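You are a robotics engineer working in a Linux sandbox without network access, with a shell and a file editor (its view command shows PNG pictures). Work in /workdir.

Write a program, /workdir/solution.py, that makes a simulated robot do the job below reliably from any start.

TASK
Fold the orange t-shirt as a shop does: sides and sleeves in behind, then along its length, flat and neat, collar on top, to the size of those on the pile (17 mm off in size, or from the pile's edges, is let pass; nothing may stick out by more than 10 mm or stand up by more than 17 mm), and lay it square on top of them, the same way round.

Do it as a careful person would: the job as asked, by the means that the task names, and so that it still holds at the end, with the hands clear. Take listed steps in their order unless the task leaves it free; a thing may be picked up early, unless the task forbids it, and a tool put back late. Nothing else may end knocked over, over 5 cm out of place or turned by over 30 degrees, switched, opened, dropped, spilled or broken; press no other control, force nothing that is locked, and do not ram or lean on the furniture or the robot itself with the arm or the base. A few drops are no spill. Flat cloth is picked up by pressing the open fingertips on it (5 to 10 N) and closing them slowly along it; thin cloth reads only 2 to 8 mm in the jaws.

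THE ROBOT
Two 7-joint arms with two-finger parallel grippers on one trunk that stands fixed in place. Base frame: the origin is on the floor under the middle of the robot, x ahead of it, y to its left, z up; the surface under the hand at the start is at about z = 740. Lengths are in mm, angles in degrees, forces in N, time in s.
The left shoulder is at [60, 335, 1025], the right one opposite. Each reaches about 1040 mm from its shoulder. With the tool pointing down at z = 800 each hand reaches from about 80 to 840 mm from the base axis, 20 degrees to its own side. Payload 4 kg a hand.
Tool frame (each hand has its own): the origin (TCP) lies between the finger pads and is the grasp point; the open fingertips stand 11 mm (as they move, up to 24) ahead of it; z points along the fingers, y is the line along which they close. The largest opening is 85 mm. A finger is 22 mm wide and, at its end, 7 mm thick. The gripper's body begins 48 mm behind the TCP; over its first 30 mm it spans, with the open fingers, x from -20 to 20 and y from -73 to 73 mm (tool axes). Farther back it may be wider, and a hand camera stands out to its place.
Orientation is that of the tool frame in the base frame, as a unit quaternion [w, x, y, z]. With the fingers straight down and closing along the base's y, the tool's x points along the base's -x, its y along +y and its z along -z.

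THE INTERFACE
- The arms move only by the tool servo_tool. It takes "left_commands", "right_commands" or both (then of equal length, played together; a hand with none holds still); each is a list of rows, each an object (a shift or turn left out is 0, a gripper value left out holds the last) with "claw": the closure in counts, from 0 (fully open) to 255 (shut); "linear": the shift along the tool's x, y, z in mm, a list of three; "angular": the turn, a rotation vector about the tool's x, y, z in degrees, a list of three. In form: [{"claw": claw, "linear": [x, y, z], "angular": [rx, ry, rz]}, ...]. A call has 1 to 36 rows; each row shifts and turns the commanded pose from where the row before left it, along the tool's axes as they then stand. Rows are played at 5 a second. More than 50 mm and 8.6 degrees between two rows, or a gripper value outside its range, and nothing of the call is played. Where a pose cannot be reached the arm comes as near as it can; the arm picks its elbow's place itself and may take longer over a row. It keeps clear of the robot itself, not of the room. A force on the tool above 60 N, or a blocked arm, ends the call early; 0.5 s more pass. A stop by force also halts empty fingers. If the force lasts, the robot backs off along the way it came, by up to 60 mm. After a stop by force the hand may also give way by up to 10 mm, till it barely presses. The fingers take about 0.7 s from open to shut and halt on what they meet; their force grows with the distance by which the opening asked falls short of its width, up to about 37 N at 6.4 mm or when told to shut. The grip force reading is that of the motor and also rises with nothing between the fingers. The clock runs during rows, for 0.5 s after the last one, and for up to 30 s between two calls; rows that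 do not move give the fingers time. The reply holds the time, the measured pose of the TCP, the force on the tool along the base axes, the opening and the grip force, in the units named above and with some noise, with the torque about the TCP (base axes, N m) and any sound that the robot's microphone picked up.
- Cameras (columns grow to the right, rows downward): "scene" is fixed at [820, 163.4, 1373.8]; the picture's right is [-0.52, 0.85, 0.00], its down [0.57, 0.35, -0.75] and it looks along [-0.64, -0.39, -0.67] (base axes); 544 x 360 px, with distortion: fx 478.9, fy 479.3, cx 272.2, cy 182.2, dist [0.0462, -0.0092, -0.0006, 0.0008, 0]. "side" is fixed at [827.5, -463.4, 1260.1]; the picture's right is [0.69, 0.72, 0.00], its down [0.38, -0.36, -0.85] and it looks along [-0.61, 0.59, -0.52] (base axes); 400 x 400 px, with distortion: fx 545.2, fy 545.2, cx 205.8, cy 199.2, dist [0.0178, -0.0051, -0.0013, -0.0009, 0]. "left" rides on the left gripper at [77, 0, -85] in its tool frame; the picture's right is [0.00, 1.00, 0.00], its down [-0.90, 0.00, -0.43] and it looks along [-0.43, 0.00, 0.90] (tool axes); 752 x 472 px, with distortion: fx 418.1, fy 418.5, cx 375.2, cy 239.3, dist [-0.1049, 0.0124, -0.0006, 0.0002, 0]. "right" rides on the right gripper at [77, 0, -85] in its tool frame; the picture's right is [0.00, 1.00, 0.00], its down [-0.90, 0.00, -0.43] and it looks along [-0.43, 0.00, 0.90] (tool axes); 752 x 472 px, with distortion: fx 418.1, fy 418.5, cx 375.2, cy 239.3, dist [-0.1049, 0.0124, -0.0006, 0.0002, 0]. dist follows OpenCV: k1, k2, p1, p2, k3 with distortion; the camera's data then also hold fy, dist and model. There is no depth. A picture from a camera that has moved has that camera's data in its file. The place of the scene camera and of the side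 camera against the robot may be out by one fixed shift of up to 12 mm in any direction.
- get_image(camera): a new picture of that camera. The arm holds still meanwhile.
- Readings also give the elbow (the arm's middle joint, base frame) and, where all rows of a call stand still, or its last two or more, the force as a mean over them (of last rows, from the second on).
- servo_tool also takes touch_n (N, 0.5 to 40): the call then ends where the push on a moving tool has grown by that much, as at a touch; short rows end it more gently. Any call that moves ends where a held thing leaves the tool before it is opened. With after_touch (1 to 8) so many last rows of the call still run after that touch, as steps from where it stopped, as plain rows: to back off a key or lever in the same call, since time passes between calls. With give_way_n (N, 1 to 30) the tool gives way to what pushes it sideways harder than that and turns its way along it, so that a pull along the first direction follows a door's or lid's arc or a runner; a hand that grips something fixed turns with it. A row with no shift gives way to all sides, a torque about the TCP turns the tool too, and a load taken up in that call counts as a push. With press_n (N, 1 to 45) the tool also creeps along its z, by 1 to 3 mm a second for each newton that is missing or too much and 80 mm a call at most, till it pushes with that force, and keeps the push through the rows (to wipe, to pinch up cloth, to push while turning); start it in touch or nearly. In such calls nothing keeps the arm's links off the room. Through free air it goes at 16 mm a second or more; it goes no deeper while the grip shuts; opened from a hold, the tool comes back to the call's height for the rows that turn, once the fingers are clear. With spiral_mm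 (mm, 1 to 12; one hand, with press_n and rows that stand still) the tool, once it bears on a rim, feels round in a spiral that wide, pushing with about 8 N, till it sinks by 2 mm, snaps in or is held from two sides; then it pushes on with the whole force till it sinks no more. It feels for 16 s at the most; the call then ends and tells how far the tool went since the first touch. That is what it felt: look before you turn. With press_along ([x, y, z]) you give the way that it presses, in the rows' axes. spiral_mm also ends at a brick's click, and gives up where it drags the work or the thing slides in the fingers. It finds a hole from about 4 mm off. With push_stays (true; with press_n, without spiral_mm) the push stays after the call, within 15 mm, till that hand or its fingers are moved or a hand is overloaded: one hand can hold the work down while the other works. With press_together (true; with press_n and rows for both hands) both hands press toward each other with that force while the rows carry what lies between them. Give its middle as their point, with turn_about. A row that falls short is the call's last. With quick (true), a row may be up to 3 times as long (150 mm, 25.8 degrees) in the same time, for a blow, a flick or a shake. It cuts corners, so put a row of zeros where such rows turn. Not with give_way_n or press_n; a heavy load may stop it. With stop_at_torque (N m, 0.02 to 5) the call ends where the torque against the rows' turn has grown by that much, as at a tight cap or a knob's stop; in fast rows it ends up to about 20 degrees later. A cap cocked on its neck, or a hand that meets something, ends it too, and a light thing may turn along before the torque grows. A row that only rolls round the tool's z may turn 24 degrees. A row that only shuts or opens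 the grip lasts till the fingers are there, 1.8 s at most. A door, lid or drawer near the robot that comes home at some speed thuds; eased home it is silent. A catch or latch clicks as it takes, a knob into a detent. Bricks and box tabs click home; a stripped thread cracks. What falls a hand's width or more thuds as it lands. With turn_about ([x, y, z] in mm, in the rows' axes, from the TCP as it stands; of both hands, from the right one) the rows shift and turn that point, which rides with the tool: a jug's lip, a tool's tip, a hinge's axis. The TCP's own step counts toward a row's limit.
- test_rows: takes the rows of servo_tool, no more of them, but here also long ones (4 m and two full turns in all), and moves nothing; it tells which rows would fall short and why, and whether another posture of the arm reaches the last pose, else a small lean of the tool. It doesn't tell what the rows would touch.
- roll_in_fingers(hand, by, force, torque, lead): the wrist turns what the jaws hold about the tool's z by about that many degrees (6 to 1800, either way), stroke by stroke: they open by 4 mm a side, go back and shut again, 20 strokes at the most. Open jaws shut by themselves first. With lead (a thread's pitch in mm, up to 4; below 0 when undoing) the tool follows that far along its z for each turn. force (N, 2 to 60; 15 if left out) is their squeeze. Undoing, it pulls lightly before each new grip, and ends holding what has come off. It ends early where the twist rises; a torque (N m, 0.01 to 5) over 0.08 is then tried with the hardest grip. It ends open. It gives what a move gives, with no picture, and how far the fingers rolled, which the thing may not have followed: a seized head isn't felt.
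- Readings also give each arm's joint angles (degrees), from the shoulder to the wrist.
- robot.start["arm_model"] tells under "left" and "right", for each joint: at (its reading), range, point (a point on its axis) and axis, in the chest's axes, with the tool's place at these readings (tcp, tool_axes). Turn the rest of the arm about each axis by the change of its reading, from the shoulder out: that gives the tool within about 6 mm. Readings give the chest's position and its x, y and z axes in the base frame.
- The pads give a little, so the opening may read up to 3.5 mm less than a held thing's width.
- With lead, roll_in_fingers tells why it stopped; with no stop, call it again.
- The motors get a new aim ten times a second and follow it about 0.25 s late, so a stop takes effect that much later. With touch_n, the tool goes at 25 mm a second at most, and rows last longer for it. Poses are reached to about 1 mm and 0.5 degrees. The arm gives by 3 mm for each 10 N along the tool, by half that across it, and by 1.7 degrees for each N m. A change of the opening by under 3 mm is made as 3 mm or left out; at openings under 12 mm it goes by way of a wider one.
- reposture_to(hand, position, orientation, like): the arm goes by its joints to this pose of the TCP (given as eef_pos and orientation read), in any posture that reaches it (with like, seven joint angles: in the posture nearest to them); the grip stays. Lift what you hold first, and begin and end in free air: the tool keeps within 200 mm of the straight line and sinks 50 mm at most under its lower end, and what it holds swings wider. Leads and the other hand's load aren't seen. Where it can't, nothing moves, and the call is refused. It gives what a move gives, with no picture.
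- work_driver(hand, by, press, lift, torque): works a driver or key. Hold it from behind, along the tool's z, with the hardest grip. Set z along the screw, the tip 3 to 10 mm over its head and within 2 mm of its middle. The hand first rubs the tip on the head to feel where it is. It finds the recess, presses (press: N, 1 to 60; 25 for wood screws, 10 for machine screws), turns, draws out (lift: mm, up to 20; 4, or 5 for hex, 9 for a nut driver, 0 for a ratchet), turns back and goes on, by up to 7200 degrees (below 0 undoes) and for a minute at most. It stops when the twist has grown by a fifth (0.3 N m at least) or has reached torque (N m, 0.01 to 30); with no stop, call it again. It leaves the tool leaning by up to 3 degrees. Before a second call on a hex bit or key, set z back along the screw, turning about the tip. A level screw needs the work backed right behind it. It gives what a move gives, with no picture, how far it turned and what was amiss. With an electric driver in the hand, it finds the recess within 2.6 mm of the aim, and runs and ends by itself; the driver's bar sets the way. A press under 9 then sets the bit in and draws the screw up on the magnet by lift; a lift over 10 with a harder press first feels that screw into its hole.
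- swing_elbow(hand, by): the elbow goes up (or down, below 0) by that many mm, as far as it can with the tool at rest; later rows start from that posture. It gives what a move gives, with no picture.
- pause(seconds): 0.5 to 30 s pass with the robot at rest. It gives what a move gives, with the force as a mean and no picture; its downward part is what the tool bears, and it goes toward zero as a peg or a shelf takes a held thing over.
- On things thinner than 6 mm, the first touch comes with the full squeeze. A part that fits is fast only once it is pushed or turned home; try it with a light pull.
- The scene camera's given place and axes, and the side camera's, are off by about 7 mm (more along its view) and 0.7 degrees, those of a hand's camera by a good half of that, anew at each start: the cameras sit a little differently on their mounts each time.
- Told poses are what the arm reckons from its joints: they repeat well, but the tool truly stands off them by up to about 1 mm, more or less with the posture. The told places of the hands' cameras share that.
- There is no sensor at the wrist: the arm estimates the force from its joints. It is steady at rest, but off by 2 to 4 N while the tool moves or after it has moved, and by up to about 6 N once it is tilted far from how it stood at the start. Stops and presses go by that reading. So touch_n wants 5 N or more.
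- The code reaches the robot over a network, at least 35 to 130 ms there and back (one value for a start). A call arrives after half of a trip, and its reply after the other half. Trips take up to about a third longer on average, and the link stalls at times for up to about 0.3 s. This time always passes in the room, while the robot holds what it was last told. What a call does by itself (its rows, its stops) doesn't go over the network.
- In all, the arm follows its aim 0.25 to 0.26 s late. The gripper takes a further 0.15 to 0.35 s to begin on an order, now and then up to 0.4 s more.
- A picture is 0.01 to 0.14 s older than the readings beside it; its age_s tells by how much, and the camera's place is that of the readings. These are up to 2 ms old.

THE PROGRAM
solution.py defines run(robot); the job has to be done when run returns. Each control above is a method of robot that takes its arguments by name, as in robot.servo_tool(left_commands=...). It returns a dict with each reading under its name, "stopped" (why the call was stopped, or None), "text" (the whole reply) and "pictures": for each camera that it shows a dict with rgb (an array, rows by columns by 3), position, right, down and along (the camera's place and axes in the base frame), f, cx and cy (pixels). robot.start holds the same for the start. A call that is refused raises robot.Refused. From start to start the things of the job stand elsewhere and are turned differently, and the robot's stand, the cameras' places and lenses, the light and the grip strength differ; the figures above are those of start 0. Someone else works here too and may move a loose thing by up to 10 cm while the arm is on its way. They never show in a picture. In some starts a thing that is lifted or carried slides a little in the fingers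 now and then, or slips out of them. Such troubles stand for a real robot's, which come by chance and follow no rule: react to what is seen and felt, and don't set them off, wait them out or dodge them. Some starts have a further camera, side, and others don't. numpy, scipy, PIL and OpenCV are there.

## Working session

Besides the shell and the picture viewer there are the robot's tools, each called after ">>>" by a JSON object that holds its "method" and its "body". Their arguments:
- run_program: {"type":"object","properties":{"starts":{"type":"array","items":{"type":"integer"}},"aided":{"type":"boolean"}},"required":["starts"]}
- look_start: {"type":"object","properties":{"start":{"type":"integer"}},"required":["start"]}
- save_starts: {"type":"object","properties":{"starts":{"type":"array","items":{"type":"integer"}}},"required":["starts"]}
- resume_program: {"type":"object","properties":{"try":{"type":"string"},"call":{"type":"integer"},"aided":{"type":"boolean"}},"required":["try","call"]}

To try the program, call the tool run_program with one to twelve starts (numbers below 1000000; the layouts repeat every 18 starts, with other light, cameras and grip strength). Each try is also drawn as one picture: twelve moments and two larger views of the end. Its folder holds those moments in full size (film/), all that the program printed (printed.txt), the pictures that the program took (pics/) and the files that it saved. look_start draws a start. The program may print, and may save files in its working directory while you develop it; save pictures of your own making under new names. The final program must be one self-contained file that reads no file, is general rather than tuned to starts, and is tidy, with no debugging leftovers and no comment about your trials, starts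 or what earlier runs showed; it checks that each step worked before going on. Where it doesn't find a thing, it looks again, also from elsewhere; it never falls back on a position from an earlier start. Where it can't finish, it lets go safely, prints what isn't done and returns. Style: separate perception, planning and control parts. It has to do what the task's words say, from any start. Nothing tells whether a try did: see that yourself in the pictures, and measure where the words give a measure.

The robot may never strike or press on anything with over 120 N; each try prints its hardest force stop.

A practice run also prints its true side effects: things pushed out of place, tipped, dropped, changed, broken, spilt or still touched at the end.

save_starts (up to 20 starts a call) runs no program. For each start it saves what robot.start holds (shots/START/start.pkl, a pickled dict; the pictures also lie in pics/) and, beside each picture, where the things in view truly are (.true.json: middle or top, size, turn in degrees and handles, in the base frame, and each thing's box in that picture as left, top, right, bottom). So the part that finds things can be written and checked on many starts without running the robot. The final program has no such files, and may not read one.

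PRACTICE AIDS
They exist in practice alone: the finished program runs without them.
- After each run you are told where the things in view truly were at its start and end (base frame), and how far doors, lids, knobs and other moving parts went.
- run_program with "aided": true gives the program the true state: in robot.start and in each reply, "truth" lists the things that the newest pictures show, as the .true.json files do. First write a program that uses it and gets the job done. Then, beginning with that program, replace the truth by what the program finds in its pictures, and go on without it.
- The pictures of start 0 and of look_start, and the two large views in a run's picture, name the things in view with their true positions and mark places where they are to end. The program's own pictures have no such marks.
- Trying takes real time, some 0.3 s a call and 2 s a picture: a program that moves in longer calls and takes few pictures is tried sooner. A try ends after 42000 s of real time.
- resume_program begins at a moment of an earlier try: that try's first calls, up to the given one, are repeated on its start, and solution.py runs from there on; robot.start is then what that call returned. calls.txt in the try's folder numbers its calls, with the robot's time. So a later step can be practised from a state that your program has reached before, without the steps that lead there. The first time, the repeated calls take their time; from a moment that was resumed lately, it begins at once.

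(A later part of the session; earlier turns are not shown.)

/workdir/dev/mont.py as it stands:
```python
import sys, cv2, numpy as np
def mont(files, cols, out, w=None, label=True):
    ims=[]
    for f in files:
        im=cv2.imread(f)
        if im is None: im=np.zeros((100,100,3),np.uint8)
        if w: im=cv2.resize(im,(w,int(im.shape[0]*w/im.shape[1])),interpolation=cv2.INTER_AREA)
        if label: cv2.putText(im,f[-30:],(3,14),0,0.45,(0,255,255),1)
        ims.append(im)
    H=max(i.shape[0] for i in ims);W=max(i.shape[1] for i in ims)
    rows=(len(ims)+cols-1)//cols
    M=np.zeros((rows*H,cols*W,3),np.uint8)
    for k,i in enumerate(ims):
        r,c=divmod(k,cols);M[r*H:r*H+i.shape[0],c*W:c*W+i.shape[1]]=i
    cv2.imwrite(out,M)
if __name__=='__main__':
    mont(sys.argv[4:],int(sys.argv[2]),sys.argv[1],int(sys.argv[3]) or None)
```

View /workdir/view/scenes.png

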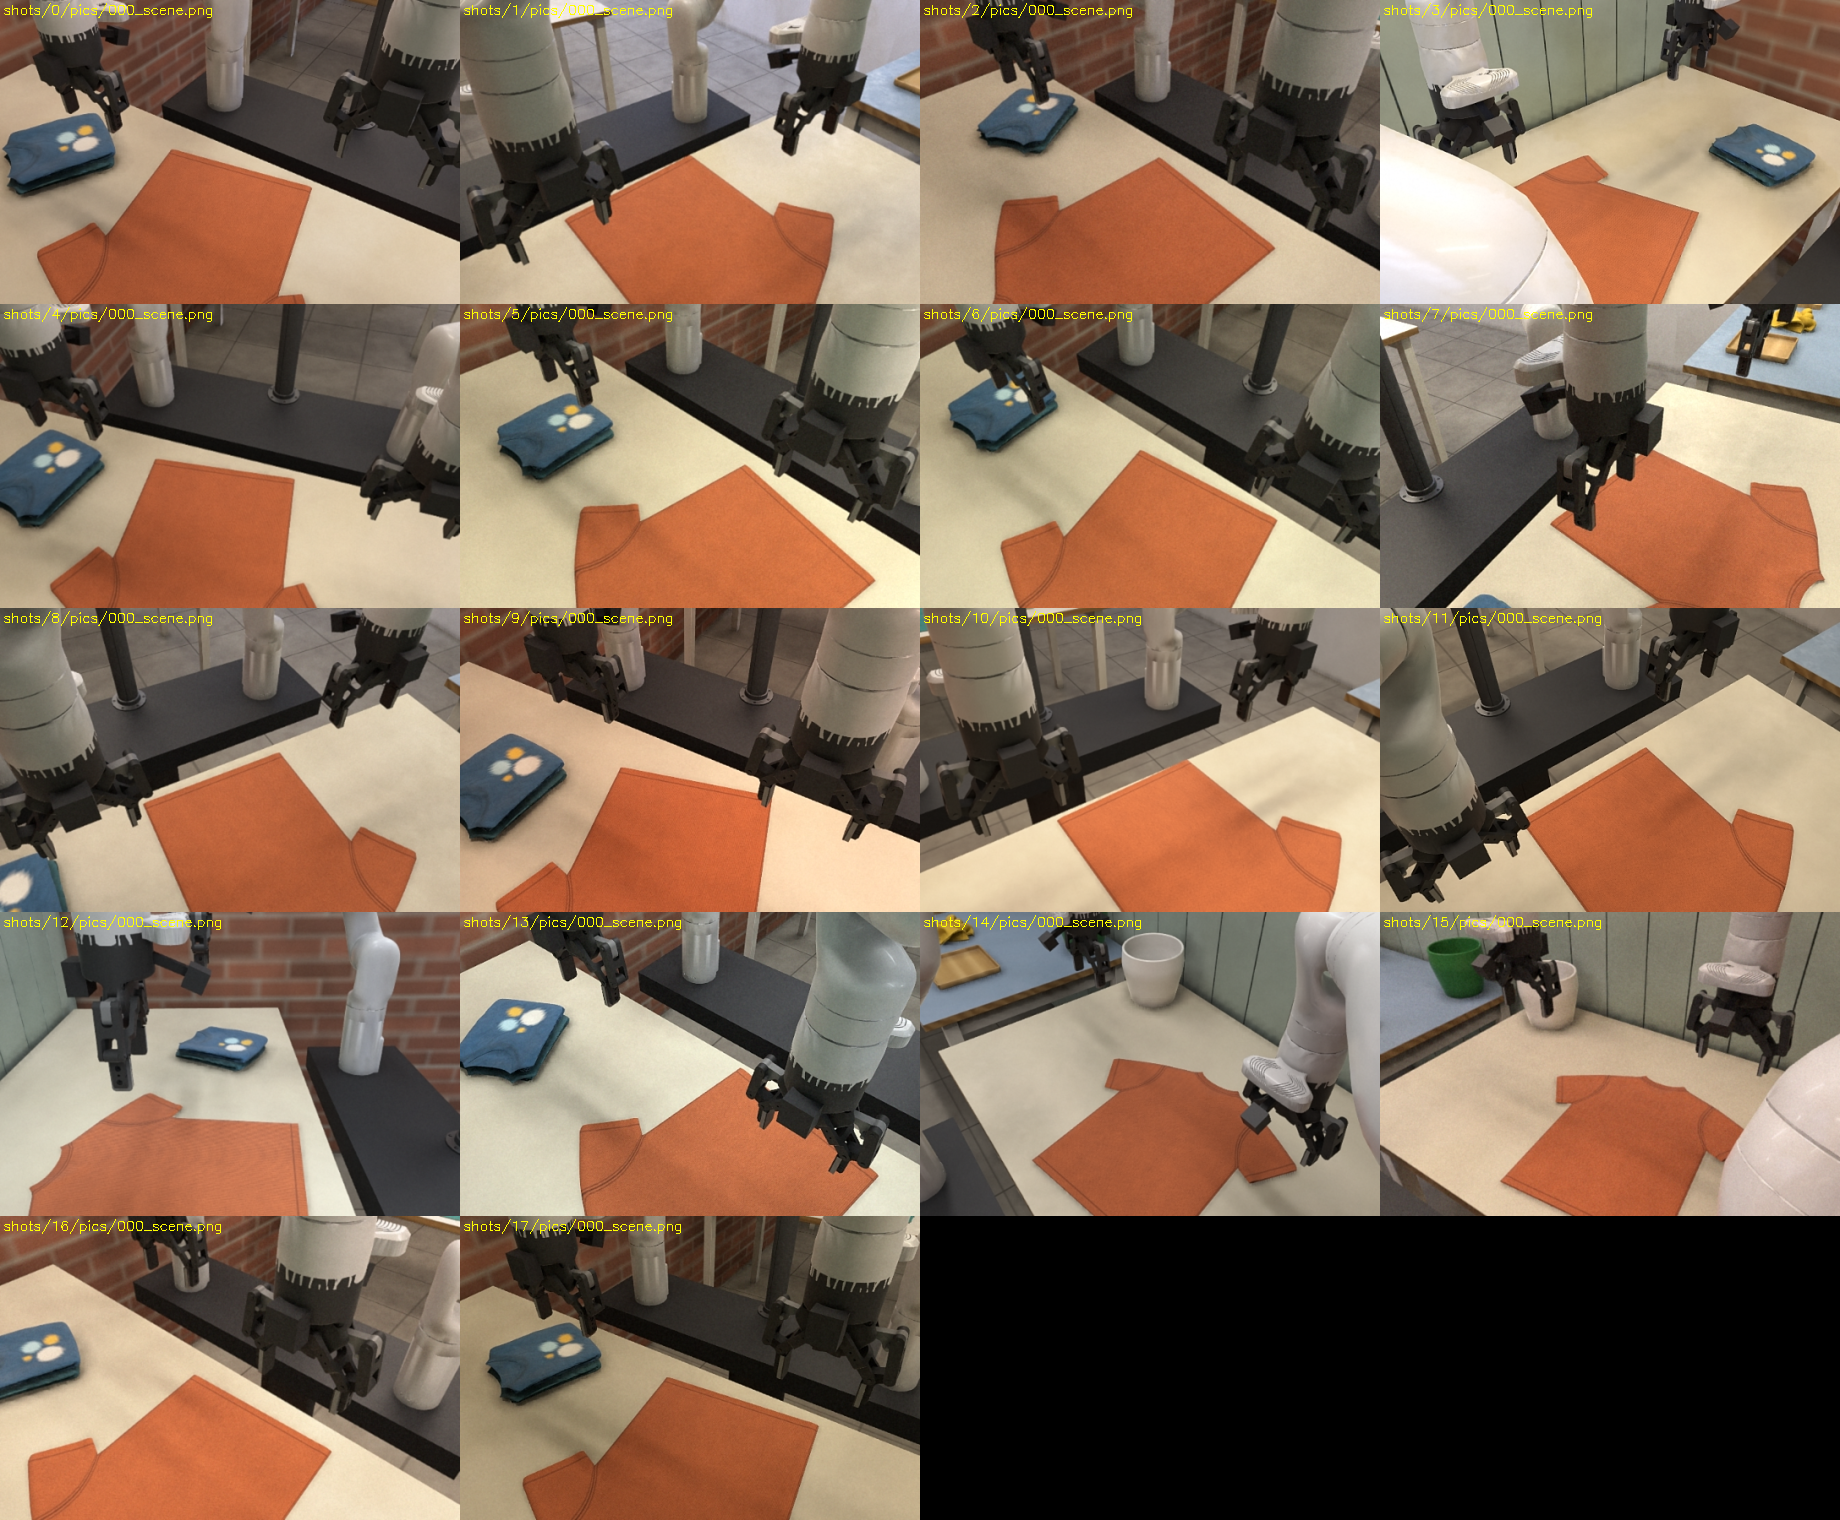

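View /workdir/view/rights.png

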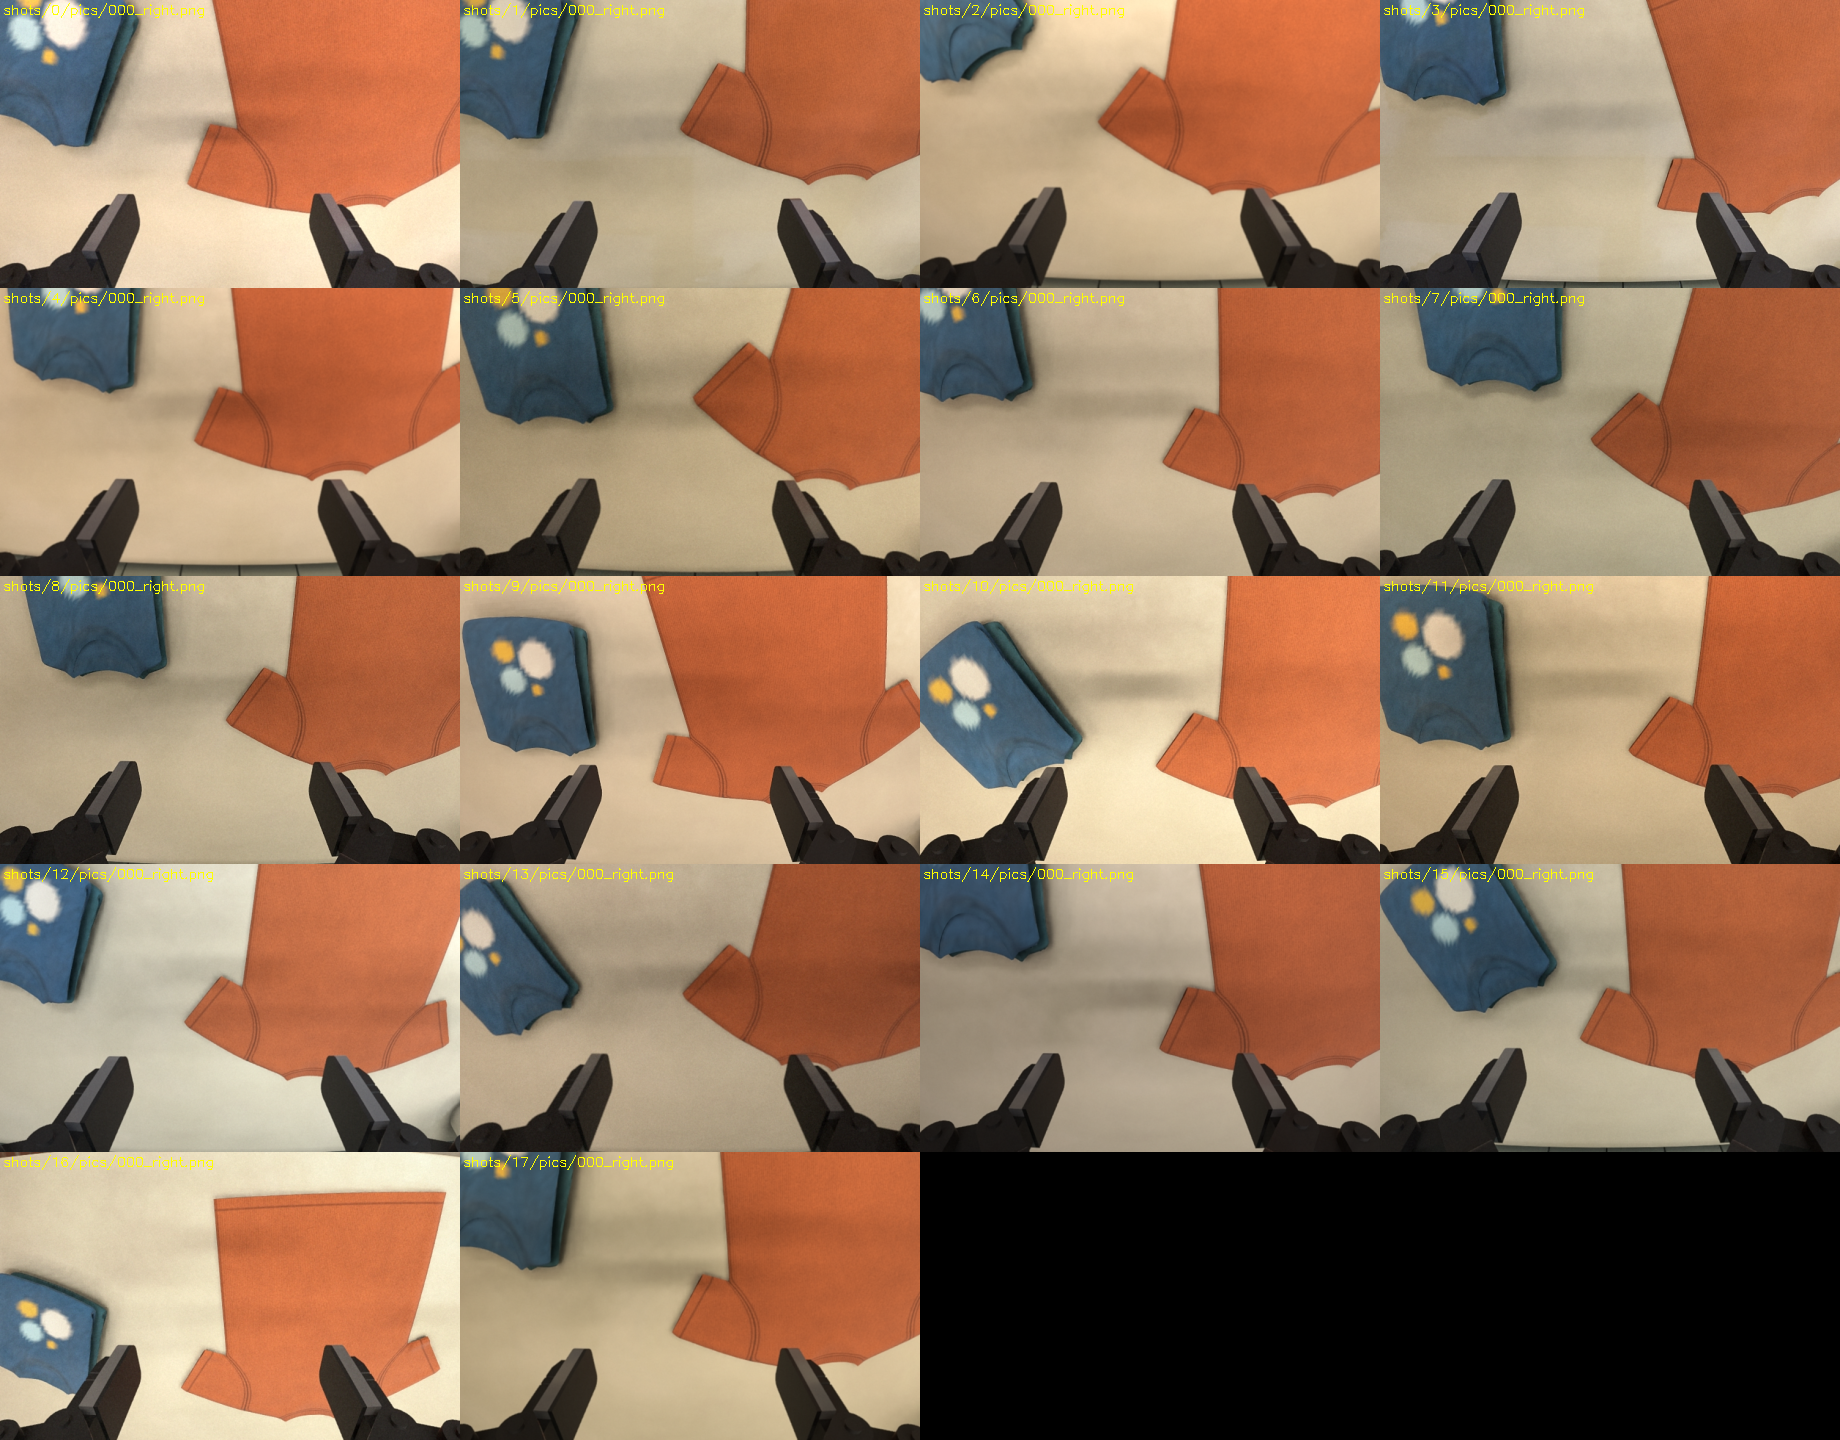

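```bash
cd /workdir; cat > dev/lib.py <<'E'
import numpy as np, cv2, time
from scipy.spatial.transform import Rotation as Rot, Slerp
np.set_printoptions(precision=1, suppress=True, linewidth=160)
DOWN = np.diag([-1.0, 1.0, -1.0])
def rotv(v):
    return Rot.from_rotvec(np.radians(np.asarray(v, float))).as_matrix()
def down(yaw=0.0):
    return rotv([0, 0, yaw]) @ DOWN
def claw_for(width):
    return float(np.clip(255 * (1 - width / 85.0), 0, 255))
class Arms:
    def __init__(s, robot):
        s.robot = robot; s.r = robot.start; s.n = 0; s.t0 = time.time()
    def pose(s, h):
        q = s.r[h + '_orientation']
        return np.array(s.r[h + '_eef_pos'], float), Rot.from_quat([q[1], q[2], q[3], q[0]]).as_matrix()
    def log(s, tag):
        r = s.r
        print('[%d] %s t=%.1f real=%.0f stop=%s' % (s.n, tag, r['t'], time.time() - s.t0, r['stopped']))
        for h in ('left', 'right'):
            print('     ', h, r[h + '_eef_pos'], 'F', r[h + '_force'], 'w', r[h + '_width'], 'g', r[h + '_grasp_force'], r[h + '_joint angles'])
    def rows(s, h, poses):
        p, R = s.pose(h); out = []
        for w in poses:
            p2, R2 = np.asarray(w[0], float), w[1]
            row = dict(linear=[float(x) for x in R.T @ (p2 - p)], angular=[float(x) for x in np.degrees(Rot.from_matrix(R.T @ R2).as_rotvec())])
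            if len(w) > 2 and w[2] is not None: row['claw'] = float(w[2])
            out.append(row); p, R = p2, R2
        return out
    def play(s, paths, tag='', **kw):
        n = max(len(v) for v in paths.values())
        paths = {h: list(v) + [v[-1]] * (n - len(v)) for h, v in paths.items()}
        for i in range(0, n, 36):
            s.r = s.robot.servo_tool(**{h + '_commands': s.rows(h, v[i:i + 36]) for h, v in paths.items()}, **kw)
            s.n += 1; s.log(tag)
            if s.r['stopped']: print(s.r['text'][:400]); break
        return s.r
    def raw(s, tag, **kw):
        s.r = s.robot.servo_tool(**kw); s.n += 1; s.log(tag); return s.r
    def line(s, a, b, n, claw=None):
        dv = Rot.from_matrix(b[1] @ a[1].T).as_rotvec()
        return [(a[0] + (np.asarray(b[0]) - a[0]) * k / n, Rot.from_rotvec(dv * k / n).as_matrix() @ a[1], claw) for k in range(1, n + 1)]
    def goto(s, goals, step=45, turn=8, tag='goto', **kw):
        n = 1
        for h, g in goals.items():
            p, R = s.pose(h)
            n = max(n, int(np.ceil(np.linalg.norm(np.asarray(g[0]) - p) / step)), int(np.ceil(np.degrees(Rot.from_matrix(R.T @ g[1]).magnitude()) / turn)))
        return s.play({h: s.line(s.pose(h), g, n, g[2] if len(g) > 2 else None) for h, g in goals.items()}, tag, **kw)
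    def pic(s, *cams):
        out = []
        for c in cams:
            r = s.robot.get_image(camera=c); s.n += 1
            out.append(r['pictures'][c])
            if 'truth' in r: s.truth = r['truth']
        return out
E
cat > dev/e1.py <<'E'
def run(robot):
    A = Arms(robot)
    print(robot.start.get('truth'))
    A.goto({'left': ([520, 130, 1200], down()), 'right': ([520, -380, 1150], down())})
    print(A.r['text']); print(A.r.keys(), A.r['pictures'].keys())
    A.pic('left', 'right')
    c = claw_for(45)
    A.goto({'left': ([605, 295, 800], down(), c)})
    A.goto({'left': ([605, 295, 770], down(), c)})
    A.raw('press', left_commands=[{}] * 6, press_n=7)
    print(A.r['text'])
    A.pic('left')
    A.raw('close', left_commands=[{'claw': c + (255 - c) * (k + 1) / 10} for k in range(10)] + [{}] * 2, press_n=7)
    print(A.r['text'])
    A.pic('left')
    p, R = A.pose('left')
    A.goto({'left': (p + [0, -10, 60], R)}, step=20)
    A.pic('left', 'scene', 'side')
E
cat > dev/mk.sh <<'E'
#!/bin/bash
cd /workdir; cat dev/lib.py "$@" > solution.py; python3 -m py_compile solution.py && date
E
chmod +x dev/mk.sh; dev/mk.sh dev/e1.py
```

```text
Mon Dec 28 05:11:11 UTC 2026
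```

>>> {"method": "run_program", "body": {"starts": [11], "aided": true}}

```text
start 11: the program ran to its end; ended at 17 s after 13 calls; force stops 0; side effects: kid tee is still touched; picture: runs/002_start11/film.png
truly, at the start (base frame, mm): orange t-shirt middle [528.0, 53.0, 742.0], its own corners (two of the hem, then the upper outer ends) [[297.0, -114.0, 742.0], [296.0, 219.0, 742.0], [641.0, 306.0, 743.0], [644.0, -199.0, 743.0]], the middle of its top edge [731.0, 54.0, 742.0], 100% lying open; folded blue t-shirt middle [503.0, -468.0, 771.0], turned -96.0 degrees; folded teal t-shirt middle [513.0, -470.0, 750.0], turned -99.0 degrees
truly, at the end (base frame, mm): orange t-shirt middle [532.0, 68.0, 746.0], its own corners (two of the hem, then the upper outer ends) [[308.0, -105.0, 742.0], [297.0, 228.0, 742.0], [628.0, 302.0, 796.0], [652.0, -180.0, 742.0]], the middle of its top edge [732.0, 75.0, 742.0], 100% lying open; folded blue t-shirt middle [503.0, -468.0, 771.0], turned -96.0 degrees; folded teal t-shirt middle [513.0, -470.0, 750.0], turned -99.0 degrees
 29.3, 103.0, 163.9]
[6] press t=7.1 real=58 stop=None
      left [605.5, 294.2, 763.5] F [-2.0, -0.3, 7.1] w 45.5 g 0.7 [-11.8, 53.9, -27.7, 84.0, 29.5, 49.1, 154.6]
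      right [519.3, -379.5, 1150.4] F [-2.3, -0.4, -2.1] w 85.3 g 0.0 [-37.6, 31.9, -64.7, 60.1, 29.3, 103.0, 163.9]
t: 7.1
left_eef_pos: [605.5, 294.2, 763.5]
left_orientation: [0.002, 0.002, 1.0, -0.002]
left_force: [-2.0, -0.3, 7.1]
left_mean force: [-0.88, -0.06, 4.38]
left_torque: [-0.2, 0.09, -0.06]
left_width: 45.5
left_grasp_force: 0.7
left_joint angles: [-11.8, 53.9, -27.7, 84.0, 29.5, 49.1, 154.6]
left_elbow: [390.0, 404.9, 1274.9]
right_eef_pos: [519.3, -379.5, 1150.4]
right_orientation: [0.002, 0.001, 1.0, 0.001]
right_force: [-2.3, -0.4, -2.1]
right_mean force: [-2.35, -0.37, -2.03]
right_torque: [0.19, -0.26, -0.04]
right_width: 85.3
right_grasp_force: 0.0
right_joint angles: [-37.6, 31.9, -64.7, 60.1, 29.3, 103.0, 163.9]
right_elbow: [227.2, -470.2, 1384.9]
left joints allow a turn about the tool's z of: [40.0, -360.0]
chest position: [-0.2, -0.1, 1024.8]
chest axes: [[1.0, 0.0, 0.0002], [0.0, 1.0, 0.0001], [-0.0002, -0.0001, 1.0]]
[8] close t=15.6 real=217 stop=None
      left [606.0, 293.3, 766.2] F [-1.2, -1.7, 7.3] w 2.1 g 10.0 [-11.8, 53.7, -27.8, 83.9, 29.4, 49.3, 154.4]
      right [519.3, -379.5, 1150.4] F [-2.3, -0.3, -2.0] w 85.3 g 0.1 [-37.6, 31.9, -64.7, 60.1, 29.3, 103.0, 163.9]
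t: 15.6
left_eef_pos: [606.0, 293.3, 766.2]
left_orientation: [0.003, 0.0, 1.0, -0.003]
left_force: [-1.2, -1.7, 7.3]
left_mean force: [-0.7, -1.85, 7.2]
left_torque: [-0.19, -0.23, 0.22]
left_width: 2.1
left_grasp_force: 10.0
left_joint angles: [-11.8, 53.7, -27.8, 83.9, 29.4, 49.3, 154.4]
left_elbow: [389.0, 404.9, 1275.9]
right_eef_pos: [519.3, -379.5, 1150.4]
right_orientation: [0.002, 0.001, 1.0, 0.001]
right_force: [-2.3, -0.3, -2.0]
right_mean force: [-2.33, -0.36, -2.03]
right_torque: [0.17, -0.26, -0.05]
right_width: 85.3
right_grasp_force: 0.1
right_joint angles: [-37.6, 31.9, -64.7, 60.1, 29.3, 103.0, 163.9]
right_elbow: [227.2, -470.2, 1384.9]
left joints allow a turn about the tool's z of: [40.0, -360.0]
chest position: [-0.1, -0.1, 1024.8]
chest axes: [[1.0, 0.0, 0.0002], [0.0, 1.0, 0.0001], [-0.0002, -0.0001, 1.0]]
[10] goto t=17.0 real=243 stop=None
      left [604.3, 284.1, 822.6] F [0.4, -0.5, -0.9] w 2.1 g 10.1 [-11.9, 49.0, -30.2, 81.9, 27.1, 56.3, 155.0]
      right [519.5, -379.4, 1150.3] F [-2.0, -0.4, -2.3] w 85.3 g 0.0 [-37.6, 31.9, -64.6, 60.1, 29.3, 103.0, 163.9]
```

```bash
cd /workdir; ls
```

```text
__pycache__
dev
pics
runs
shots
solution.py
start0
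view
```

```bash
cd /workdir; ls -R runs/002_start11; cat runs/002_start11/calls.txt; head -c 4500 runs/002_start11/printed.txt
```

```text
runs/002_start11:
calls.txt
film
film.png
pics
printed.txt
solution.py

runs/002_start11/film:
00_0s.png
01_0s.png
02_5s.png
03_5s.png
04_5s.png
05_16s.png
06_16s.png
07_17s.png
08_17s.png
09_17s.png
10_17s.png
11_17s.png

runs/002_start11/pics:
000_left.json
000_left.png
000_right.json
000_right.png
000_scene.json
000_scene.png
000_side.json
000_side.png
002_left.json
002_left.png
003_right.json
003_right.png
008_left.json
008_left.png
011_left.json
011_left.png
013_left.json
013_left.png
014_scene.json
014_scene.png
015_side.json
015_side.png
1 1.6 s servo_tool
2 1.7 s get_image
3 1.8 s get_image
4 4.4 s servo_tool
5 5.4 s servo_tool
6 7.1 s servo_tool
7 7.2 s get_image
8 15.6 s servo_tool
9 15.7 s get_image
10 17.0 s servo_tool
11 17.2 s get_image
12 17.3 s get_image
13 17.4 s get_image
[{'name': 'orange t-shirt', 'centre': [528.0, 53.0, 742.0], 'corners': [[296.0, 219.0, 742.0], [297.0, -114.0, 742.0], [644.0, -199.0, 743.0], [641.0, 306.0, 743.0]], 'top_z': 749.0, 'own_corners': [[297.0, -114.0, 742.0], [296.0, 219.0, 742.0], [641.0, 306.0, 743.0], [644.0, -199.0, 743.0]], 'lies_open': 1.0, 'neck': [731.0, 54.0, 742.0]}, {'name': 'folded blue t-shirt', 'centre': [503.0, -468.0, 771.0], 'size': [189.0, 229.0, 21.0], 'yaw': -96.0, 'tilt': 0, 'foot_top_z': [761.0, 782.0]}, {'name': 'folded teal t-shirt', 'centre': [513.0, -470.0, 750.0], 'size': [189.0, 229.0, 21.0], 'yaw': -99.0, 'tilt': 0, 'foot_top_z': [738.0, 762.0]}]
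[1] goto t=1.6 real=3 stop=None
      left [520.0, 130.0, 1199.5] F [0.2, 1.1, -0.6] w 85.3 g 0.1 [11.5, 33.1, -34.1, 36.3, 19.5, 114.1, 147.1]
      right [519.4, -379.6, 1150.7] F [-2.4, 0.6, -1.4] w 85.3 g 0.0 [-37.8, 31.9, -64.8, 60.0, 29.2, 103.0, 164.0]
t: 1.6
left_eef_pos: [520.0, 130.0, 1199.5]
left_orientation: [-0.001, 0.0, 1.0, 0.0]
left_force: [0.2, 1.1, -0.6]
left_torque: [-0.49, -0.06, -0.06]
left_width: 85.3
left_grasp_force: 0.1
left_joint angles: [11.5, 33.1, -34.1, 36.3, 19.5, 114.1, 147.1]
left_elbow: [283.9, 291.1, 1379.0]
right_eef_pos: [519.4, -379.6, 1150.7]
right_orientation: [0.002, 0.0, 1.0, 0.003]
right_force: [-2.4, 0.6, -1.4]
right_torque: [-0.03, -0.22, 0.17]
right_width: 85.3
right_grasp_force: 0.0
right_joint angles: [-37.8, 31.9, -64.8, 60.0, 29.2, 103.0, 164.0]
right_elbow: [226.1, -470.2, 1385.0]
left joints allow a turn about the tool's z of: [30.0, -340.0]
right joints allow a turn about the tool's z of: [360.0, -20.0]
chest position: [-0.0, 0.0, 1024.8]
chest axes: [[1.0, 0.0, 0.0], [0.0, 1.0, 0.0], [0.0, 0.0, 1.0]]
dict_keys(['stopped', 'text', 't', 'left_eef_pos', 'left_orientation', 'left_force', 'left_torque', 'left_width', 'left_grasp_force', 'left_joint angles', 'left_elbow', 'right_eef_pos', 'right_orientation', 'right_force', 'right_torque', 'right_width', 'right_grasp_force', 'right_joint angles', 'right_elbow', "left joints allow a turn about the tool's z of", "right joints allow a turn about the tool's z of", 'chest position', 'chest axes', 'truth', 'pictures']) dict_keys([])
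[4] goto t=4.4 real=10 stop=None
      left [606.1, 295.3, 801.1] F [1.5, -0.5, 1.2] w 45.2 g 0.0 [-12.4, 50.8, -29.0, 82.4, 27.5, 54.0, 156.0]
      right [519.3, -379.5, 1150.2] F [-3.0, 0.0, -2.5] w 85.3 g 0.1 [-37.6, 31.8, -64.7, 60.1, 29.3, 103.0, 163.9]
[5] goto t=5.4 real=14 stop=None
      left [604.7, 294.3, 770.0] F [0.2, 0.1, 0.3] w 45.2 g 0.0 [-11.7, 53.2, -27.7, 84.0, 29.2, 49.9, 154.5]
      right [519.5, -379.4, 1150.2] F [-2.3, -0.4, -2.0] w 85.3 g 0.0 [-37.6, 31.9, -64.7, 60.1, 29.3, 103.0, 163.9]
[6] press t=7.1 real=58 stop=None
      left [605.5, 294.2, 763.5] F [-2.0, -0.3, 7.1] w 45.5 g 0.7 [-11.8, 53.9, -27.7, 84.0, 29.5, 49.1, 154.6]
      right [519.3, -379.5, 1150.4] F [-2.3, -0.4, -2.1] w 85.3 g 0.0 [-37.6, 31.9, -64.7, 60.1, 29.3, 103.0, 163.9]
t: 7.1
left_eef_pos: [605.5, 294.2, 763.5]
left_orientation: [0.002, 0.002, 1.0, -0.002]
left_force: [-2.0, -0.3, 7.1]
left_mean force: [-0.88, -0.06, 4.38]
left_torque: [-0.2, 0.09, -0.06]
left_width: 45.5
left_grasp_force: 0.7
left_joint angles: [-11.8, 53.9, -27.7, 84.0, 29.5, 49.1, 154.6]
left_elbow: [390.0, 404.9, 1274.9]
right_eef_pos: [519.3, -379.5, 1150.4]
right_orientation: [0.002, 0.001, 1.0, 0.001]
right_force: [-2.3, -0.4, -2.1]
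right_mean force: [-2.35, -0.37, -2.03]
right_torque: [0.19, -0.26, -0.04]
right_width: 85.3
right_grasp_force: 0.0
right_joint angles: [-37.6, 31.9, -64.7, 60.1, 29.3, 103.0, 163.9]
right_elbow: [227.2, -470.2, 1384.9]
left joints allow a turn about the tool's z of: [40.0, -360.0]
chest position: [-0.2, -0.1, 1024.8]
chest axes: [[1.0, 0.0, 0.0002], [0.0, 1.0, 0.0001], [-0.0002, -0.0001, 1.0]]
[8] close t=15.6 real=217 stop=None
      left [606.0, 293.3, 766.2] F [-1.2, -1.7, 7.3] w 2.1 g 10.0 [-11.8, 53.7, -27.8, 83.9, 29.4, 49.3, 154.4]
      right [519.3, -379.5, 1150.4] F [-2.3, -0.3, -2.0] w 85.3 g 0.1 [-37.6, 31.9, -64.7, 60.1, 29.3, 103.0, 163.9]
t: 15.6
left_eef_pos: [606.0, 293.3, 766.2]
left_orientation: [0.003, 0.0, 1.0, -0.003]
left_force: [-1.2, -1.7, 7.3]
left_mean force: [-0.7, -1.85, 7.2]
left_torque: [-0.19, -0.23, 0.22]
left_width: 2.1
left_grasp_force: 10.0
left_joint angles: [-11.8, 53.7, -27.8, 83.9, 29.4, 49.3, 154.4]
left_elbow: [389.0, 404.9, 1275.9]
right_eef_pos: [519.3, -379.5, 1150.4]
right_orientation: [0.002, 0.001, 1.0, 0.001]
```

View /workdir/runs/002_start11/film.png

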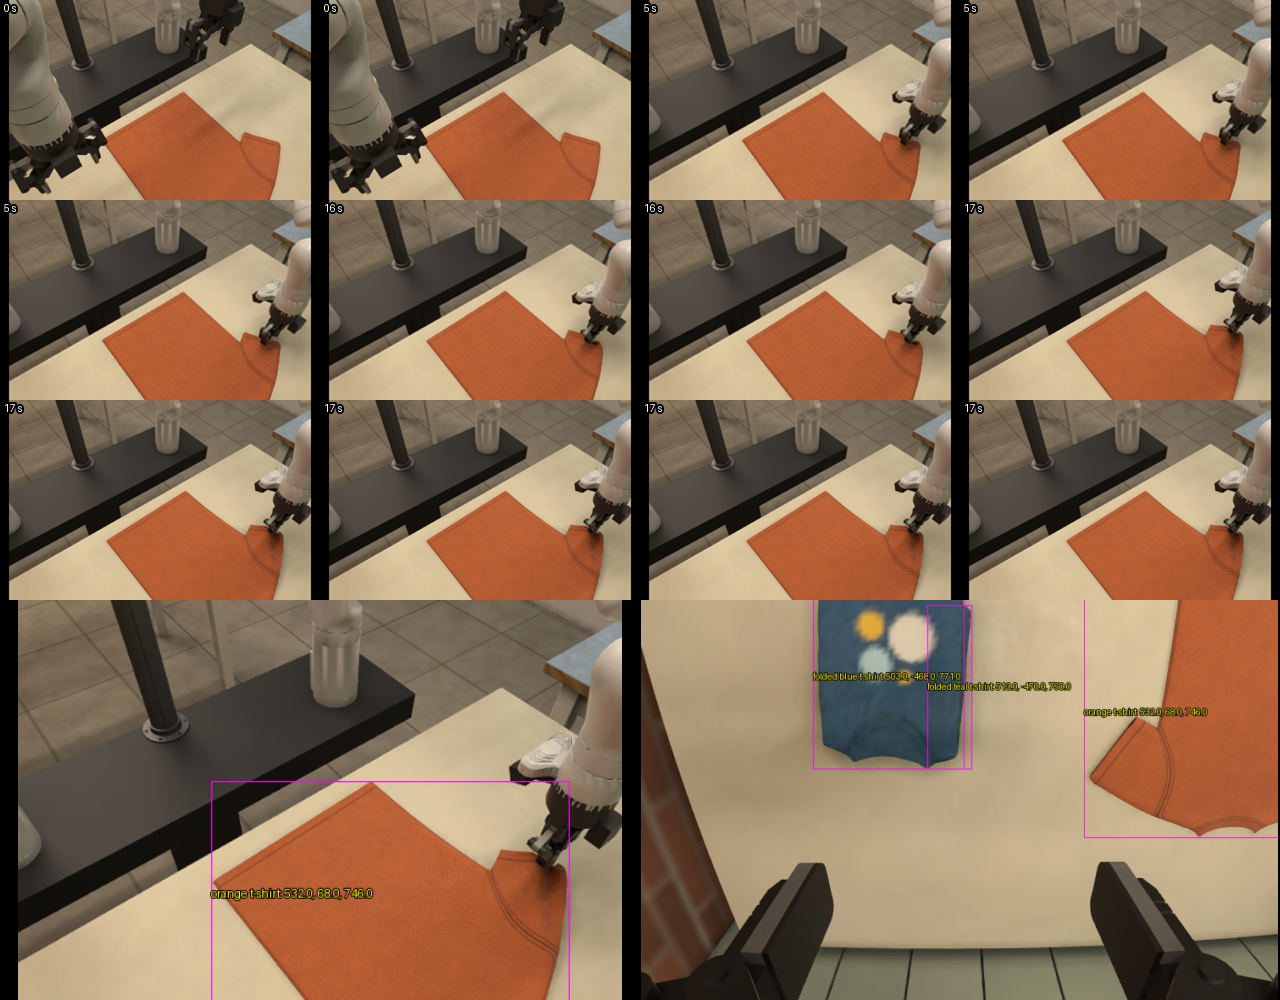

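```bash
cd /workdir; P=runs/002_start11/pics; python3 dev/mont.py view/a.png 2 752 $P/002_left.png $P/008_left.png $P/011_left.png $P/013_left.png $P/014_scene.png $P/015_side.png
```

```text
(no output)
```

View /workdir/view/a.png

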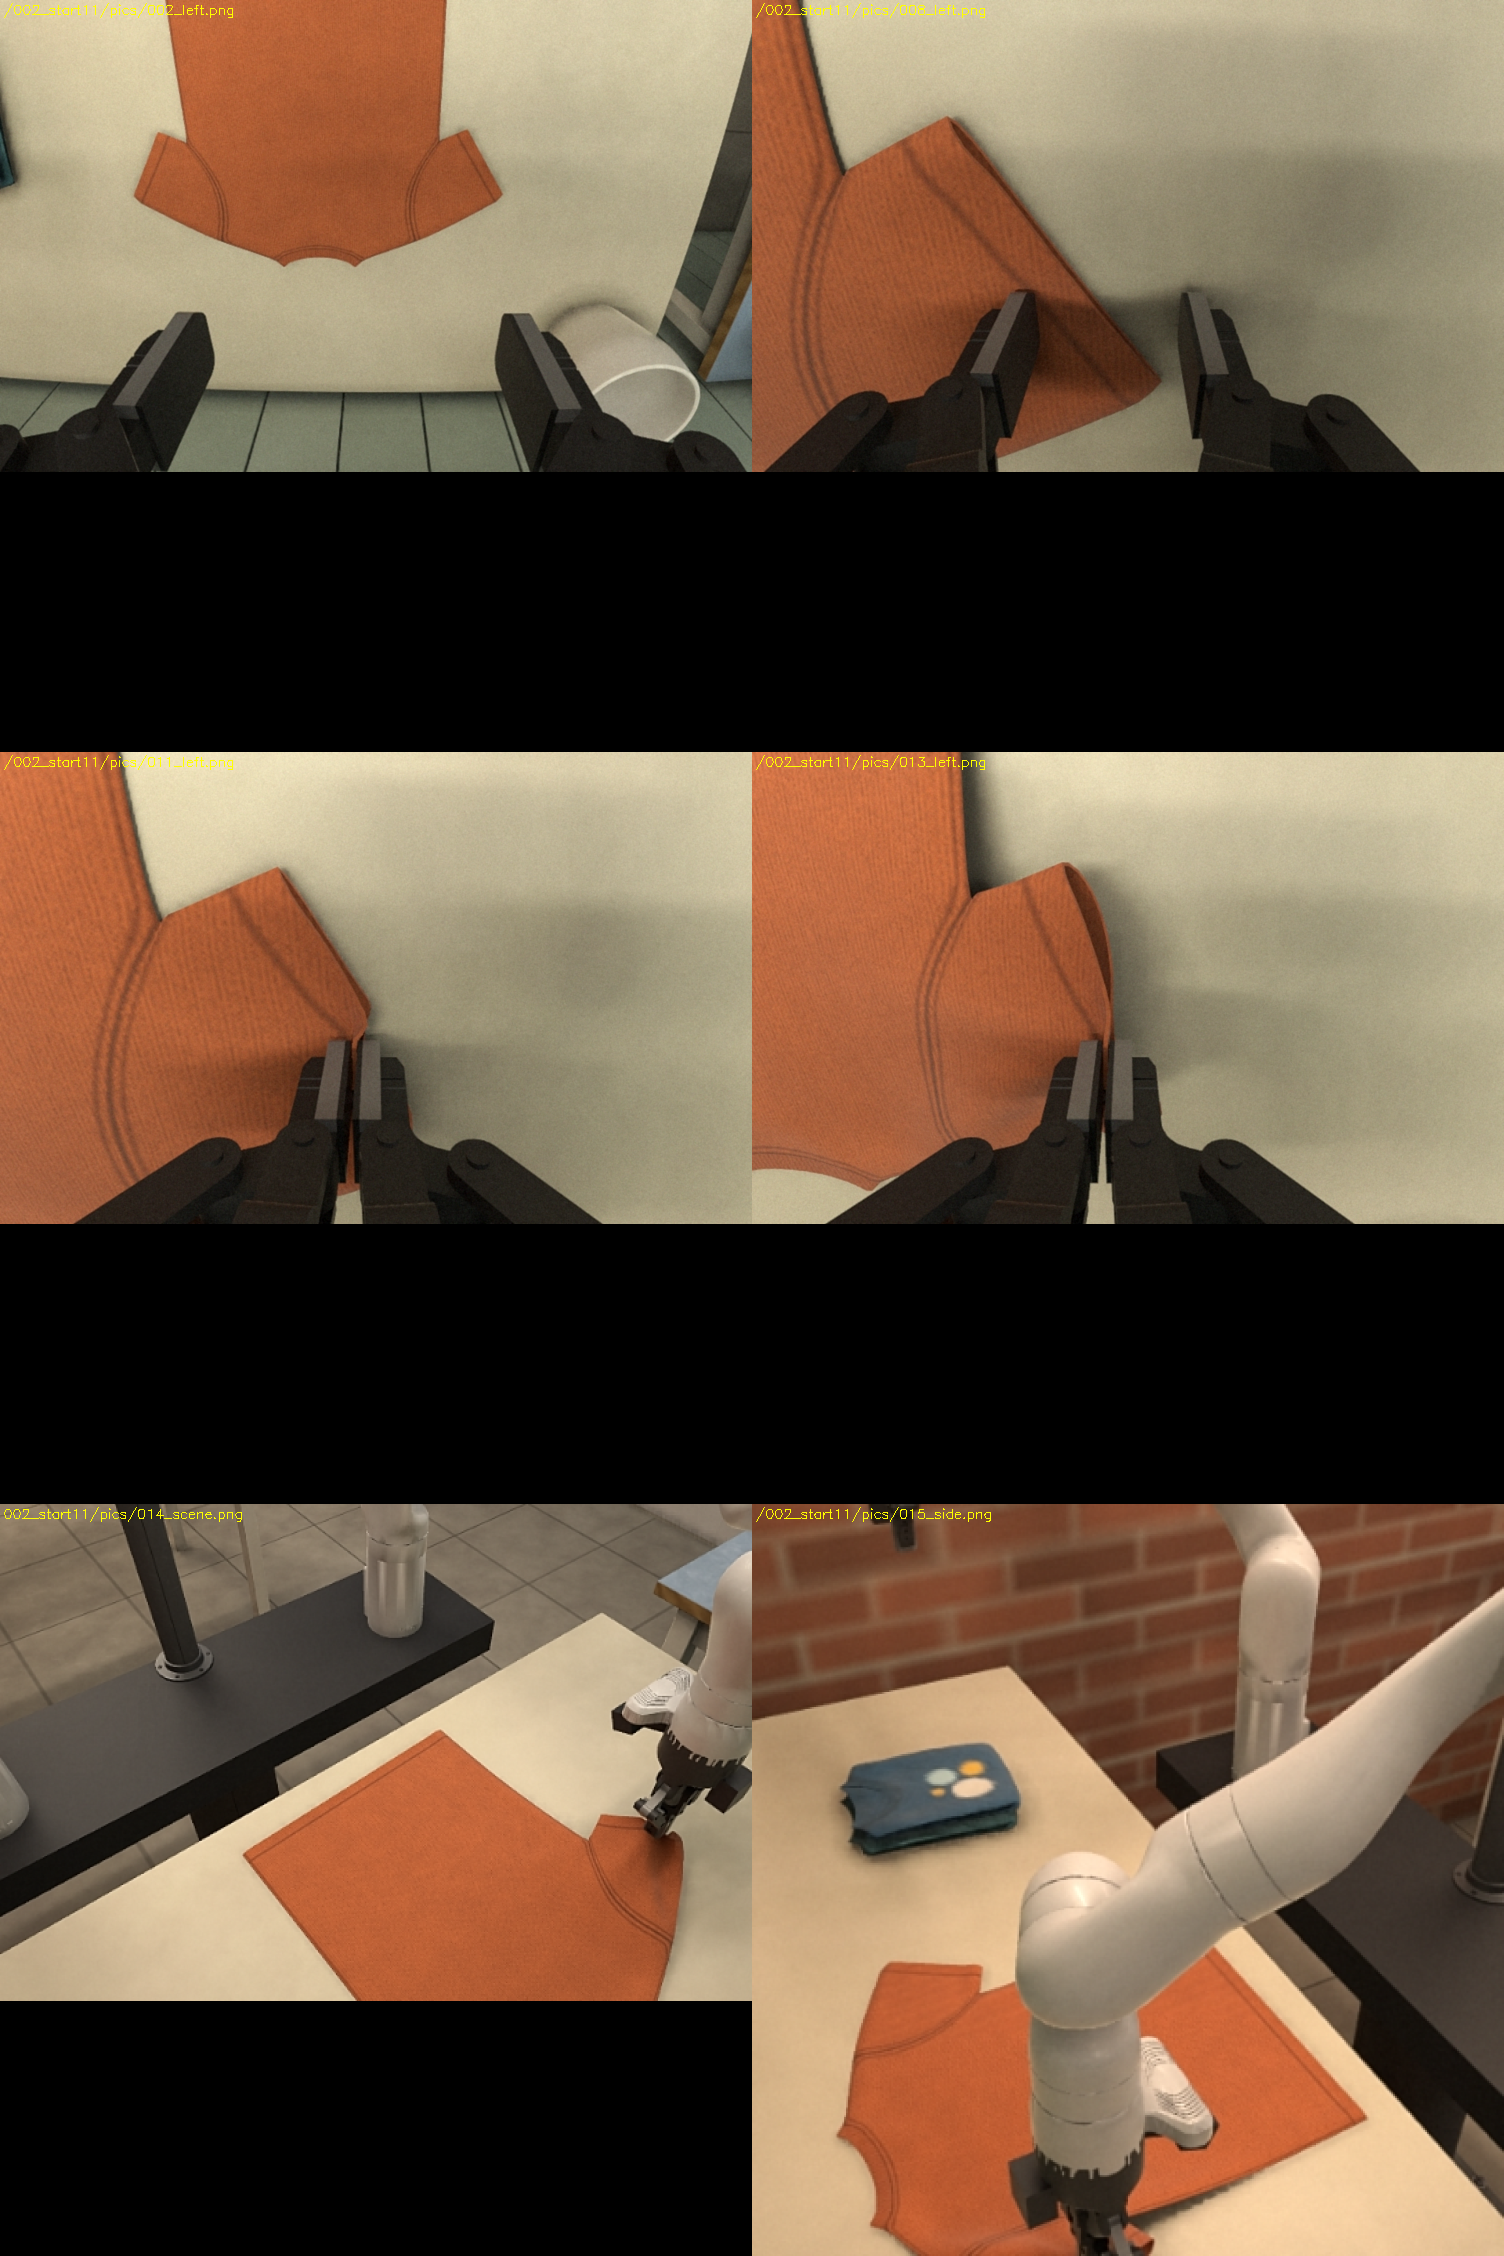

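```bash
cd /workdir; which gcc g++ cc clang; python3 -c "import numba" ; pip list 2>/dev/null | head -30
cat > dev/vis.py <<'E'
import numpy as np, cv2, json
def load(path):
    p=json.load(open(path.replace('.png','.json')))
    p={k:(np.array(v,float) if isinstance(v,list) else v) for k,v in p.items()}
    p['rgb']=cv2.imread(path)[:,:,::-1].copy(); return p
def project(c,P):
    d=np.asarray(P,float)-c['position']; z=d@c['along']; z=np.where(z>1e-6,z,np.nan)
    x=d@c['right']/z; y=d@c['down']/z
    k1,k2,p1,p2,k3=c.get('dist',np.zeros(5)); r2=x*x+y*y; r2=np.where(r2<2.2,r2,np.nan); k=1+r2*(k1+r2*(k2+r2*k3))
    return np.stack([c['f']*(x*k+2*p1*x*y+p2*(r2+2*x*x))+c['cx'], c.get('fy',c['f'])*(y*k+p1*(r2+2*y*y)+2*p2*x*y)+c['cy']],-1)
def top(c,z,x0,x1,y0,y1,s=1.0,grid=50):
    X,Y=np.meshgrid(np.arange(x1,x0,-1/s),np.arange(y1,y0,-1/s),indexing='ij')
    uv=np.nan_to_num(project(c,np.stack([X,Y,np.full_like(X,z)],-1)),nan=-9).astype(np.float32)
    im=cv2.remap(np.ascontiguousarray(c['rgb'][:,:,::-1]),uv[...,0],uv[...,1],cv2.INTER_LINEAR)
    if grid:
        o=im.copy()
        for x in range(int(np.ceil(x0/grid))*grid,int(x1),grid):
            r=int(round((x1-x)*s)); cv2.line(o,(0,r),(im.shape[1],r),(0,0,0),1); cv2.putText(im,str(x),(0,r-2),0,0.35,(255,0,0),1); cv2.putText(o,str(x),(0,r-2),0,0.35,(255,0,0),1)
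        for y in range(int(np.ceil(y0/grid))*grid,int(y1),grid):
            r=int(round((y1-y)*s)); cv2.line(o,(r,0),(r,im.shape[0]),(0,0,0),1); cv2.putText(im,str(y),(r+2,10),0,0.35,(255,0,0),1); cv2.putText(o,str(y),(r+2,10),0,0.35,(255,0,0),1)
        im=cv2.addWeighted(im,0.7,o,0.3,0)
    return im
E
python3 - <<'E'
import sys; sys.path.insert(0,'dev')
from vis import *
a=top(load('runs/002_start11/pics/002_left.png'),742,250,800,-250,350,1.4)
b=top(load('shots/9/pics/000_right.png'),780,343,643,-491,-191,770/300)
cv2.imwrite('view/a.png',np.hstack([a[:770],b[:770]]))
E
```

```text
which: no gcc in (/usr/local/sbin:/usr/local/bin:/usr/sbin:/usr/bin:/sbin:/bin)
which: no g++ in (/usr/local/sbin:/usr/local/bin:/usr/sbin:/usr/bin:/sbin:/bin)
which: no cc in (/usr/local/sbin:/usr/local/bin:/usr/sbin:/usr/bin:/sbin:/bin)
which: no clang in (/usr/local/sbin:/usr/local/bin:/usr/sbin:/usr/bin:/sbin:/bin)
Traceback (most recent call last):
  File "<string>", line 1, in <module>
    import numba
ModuleNotFoundError: No module named 'numba'
```

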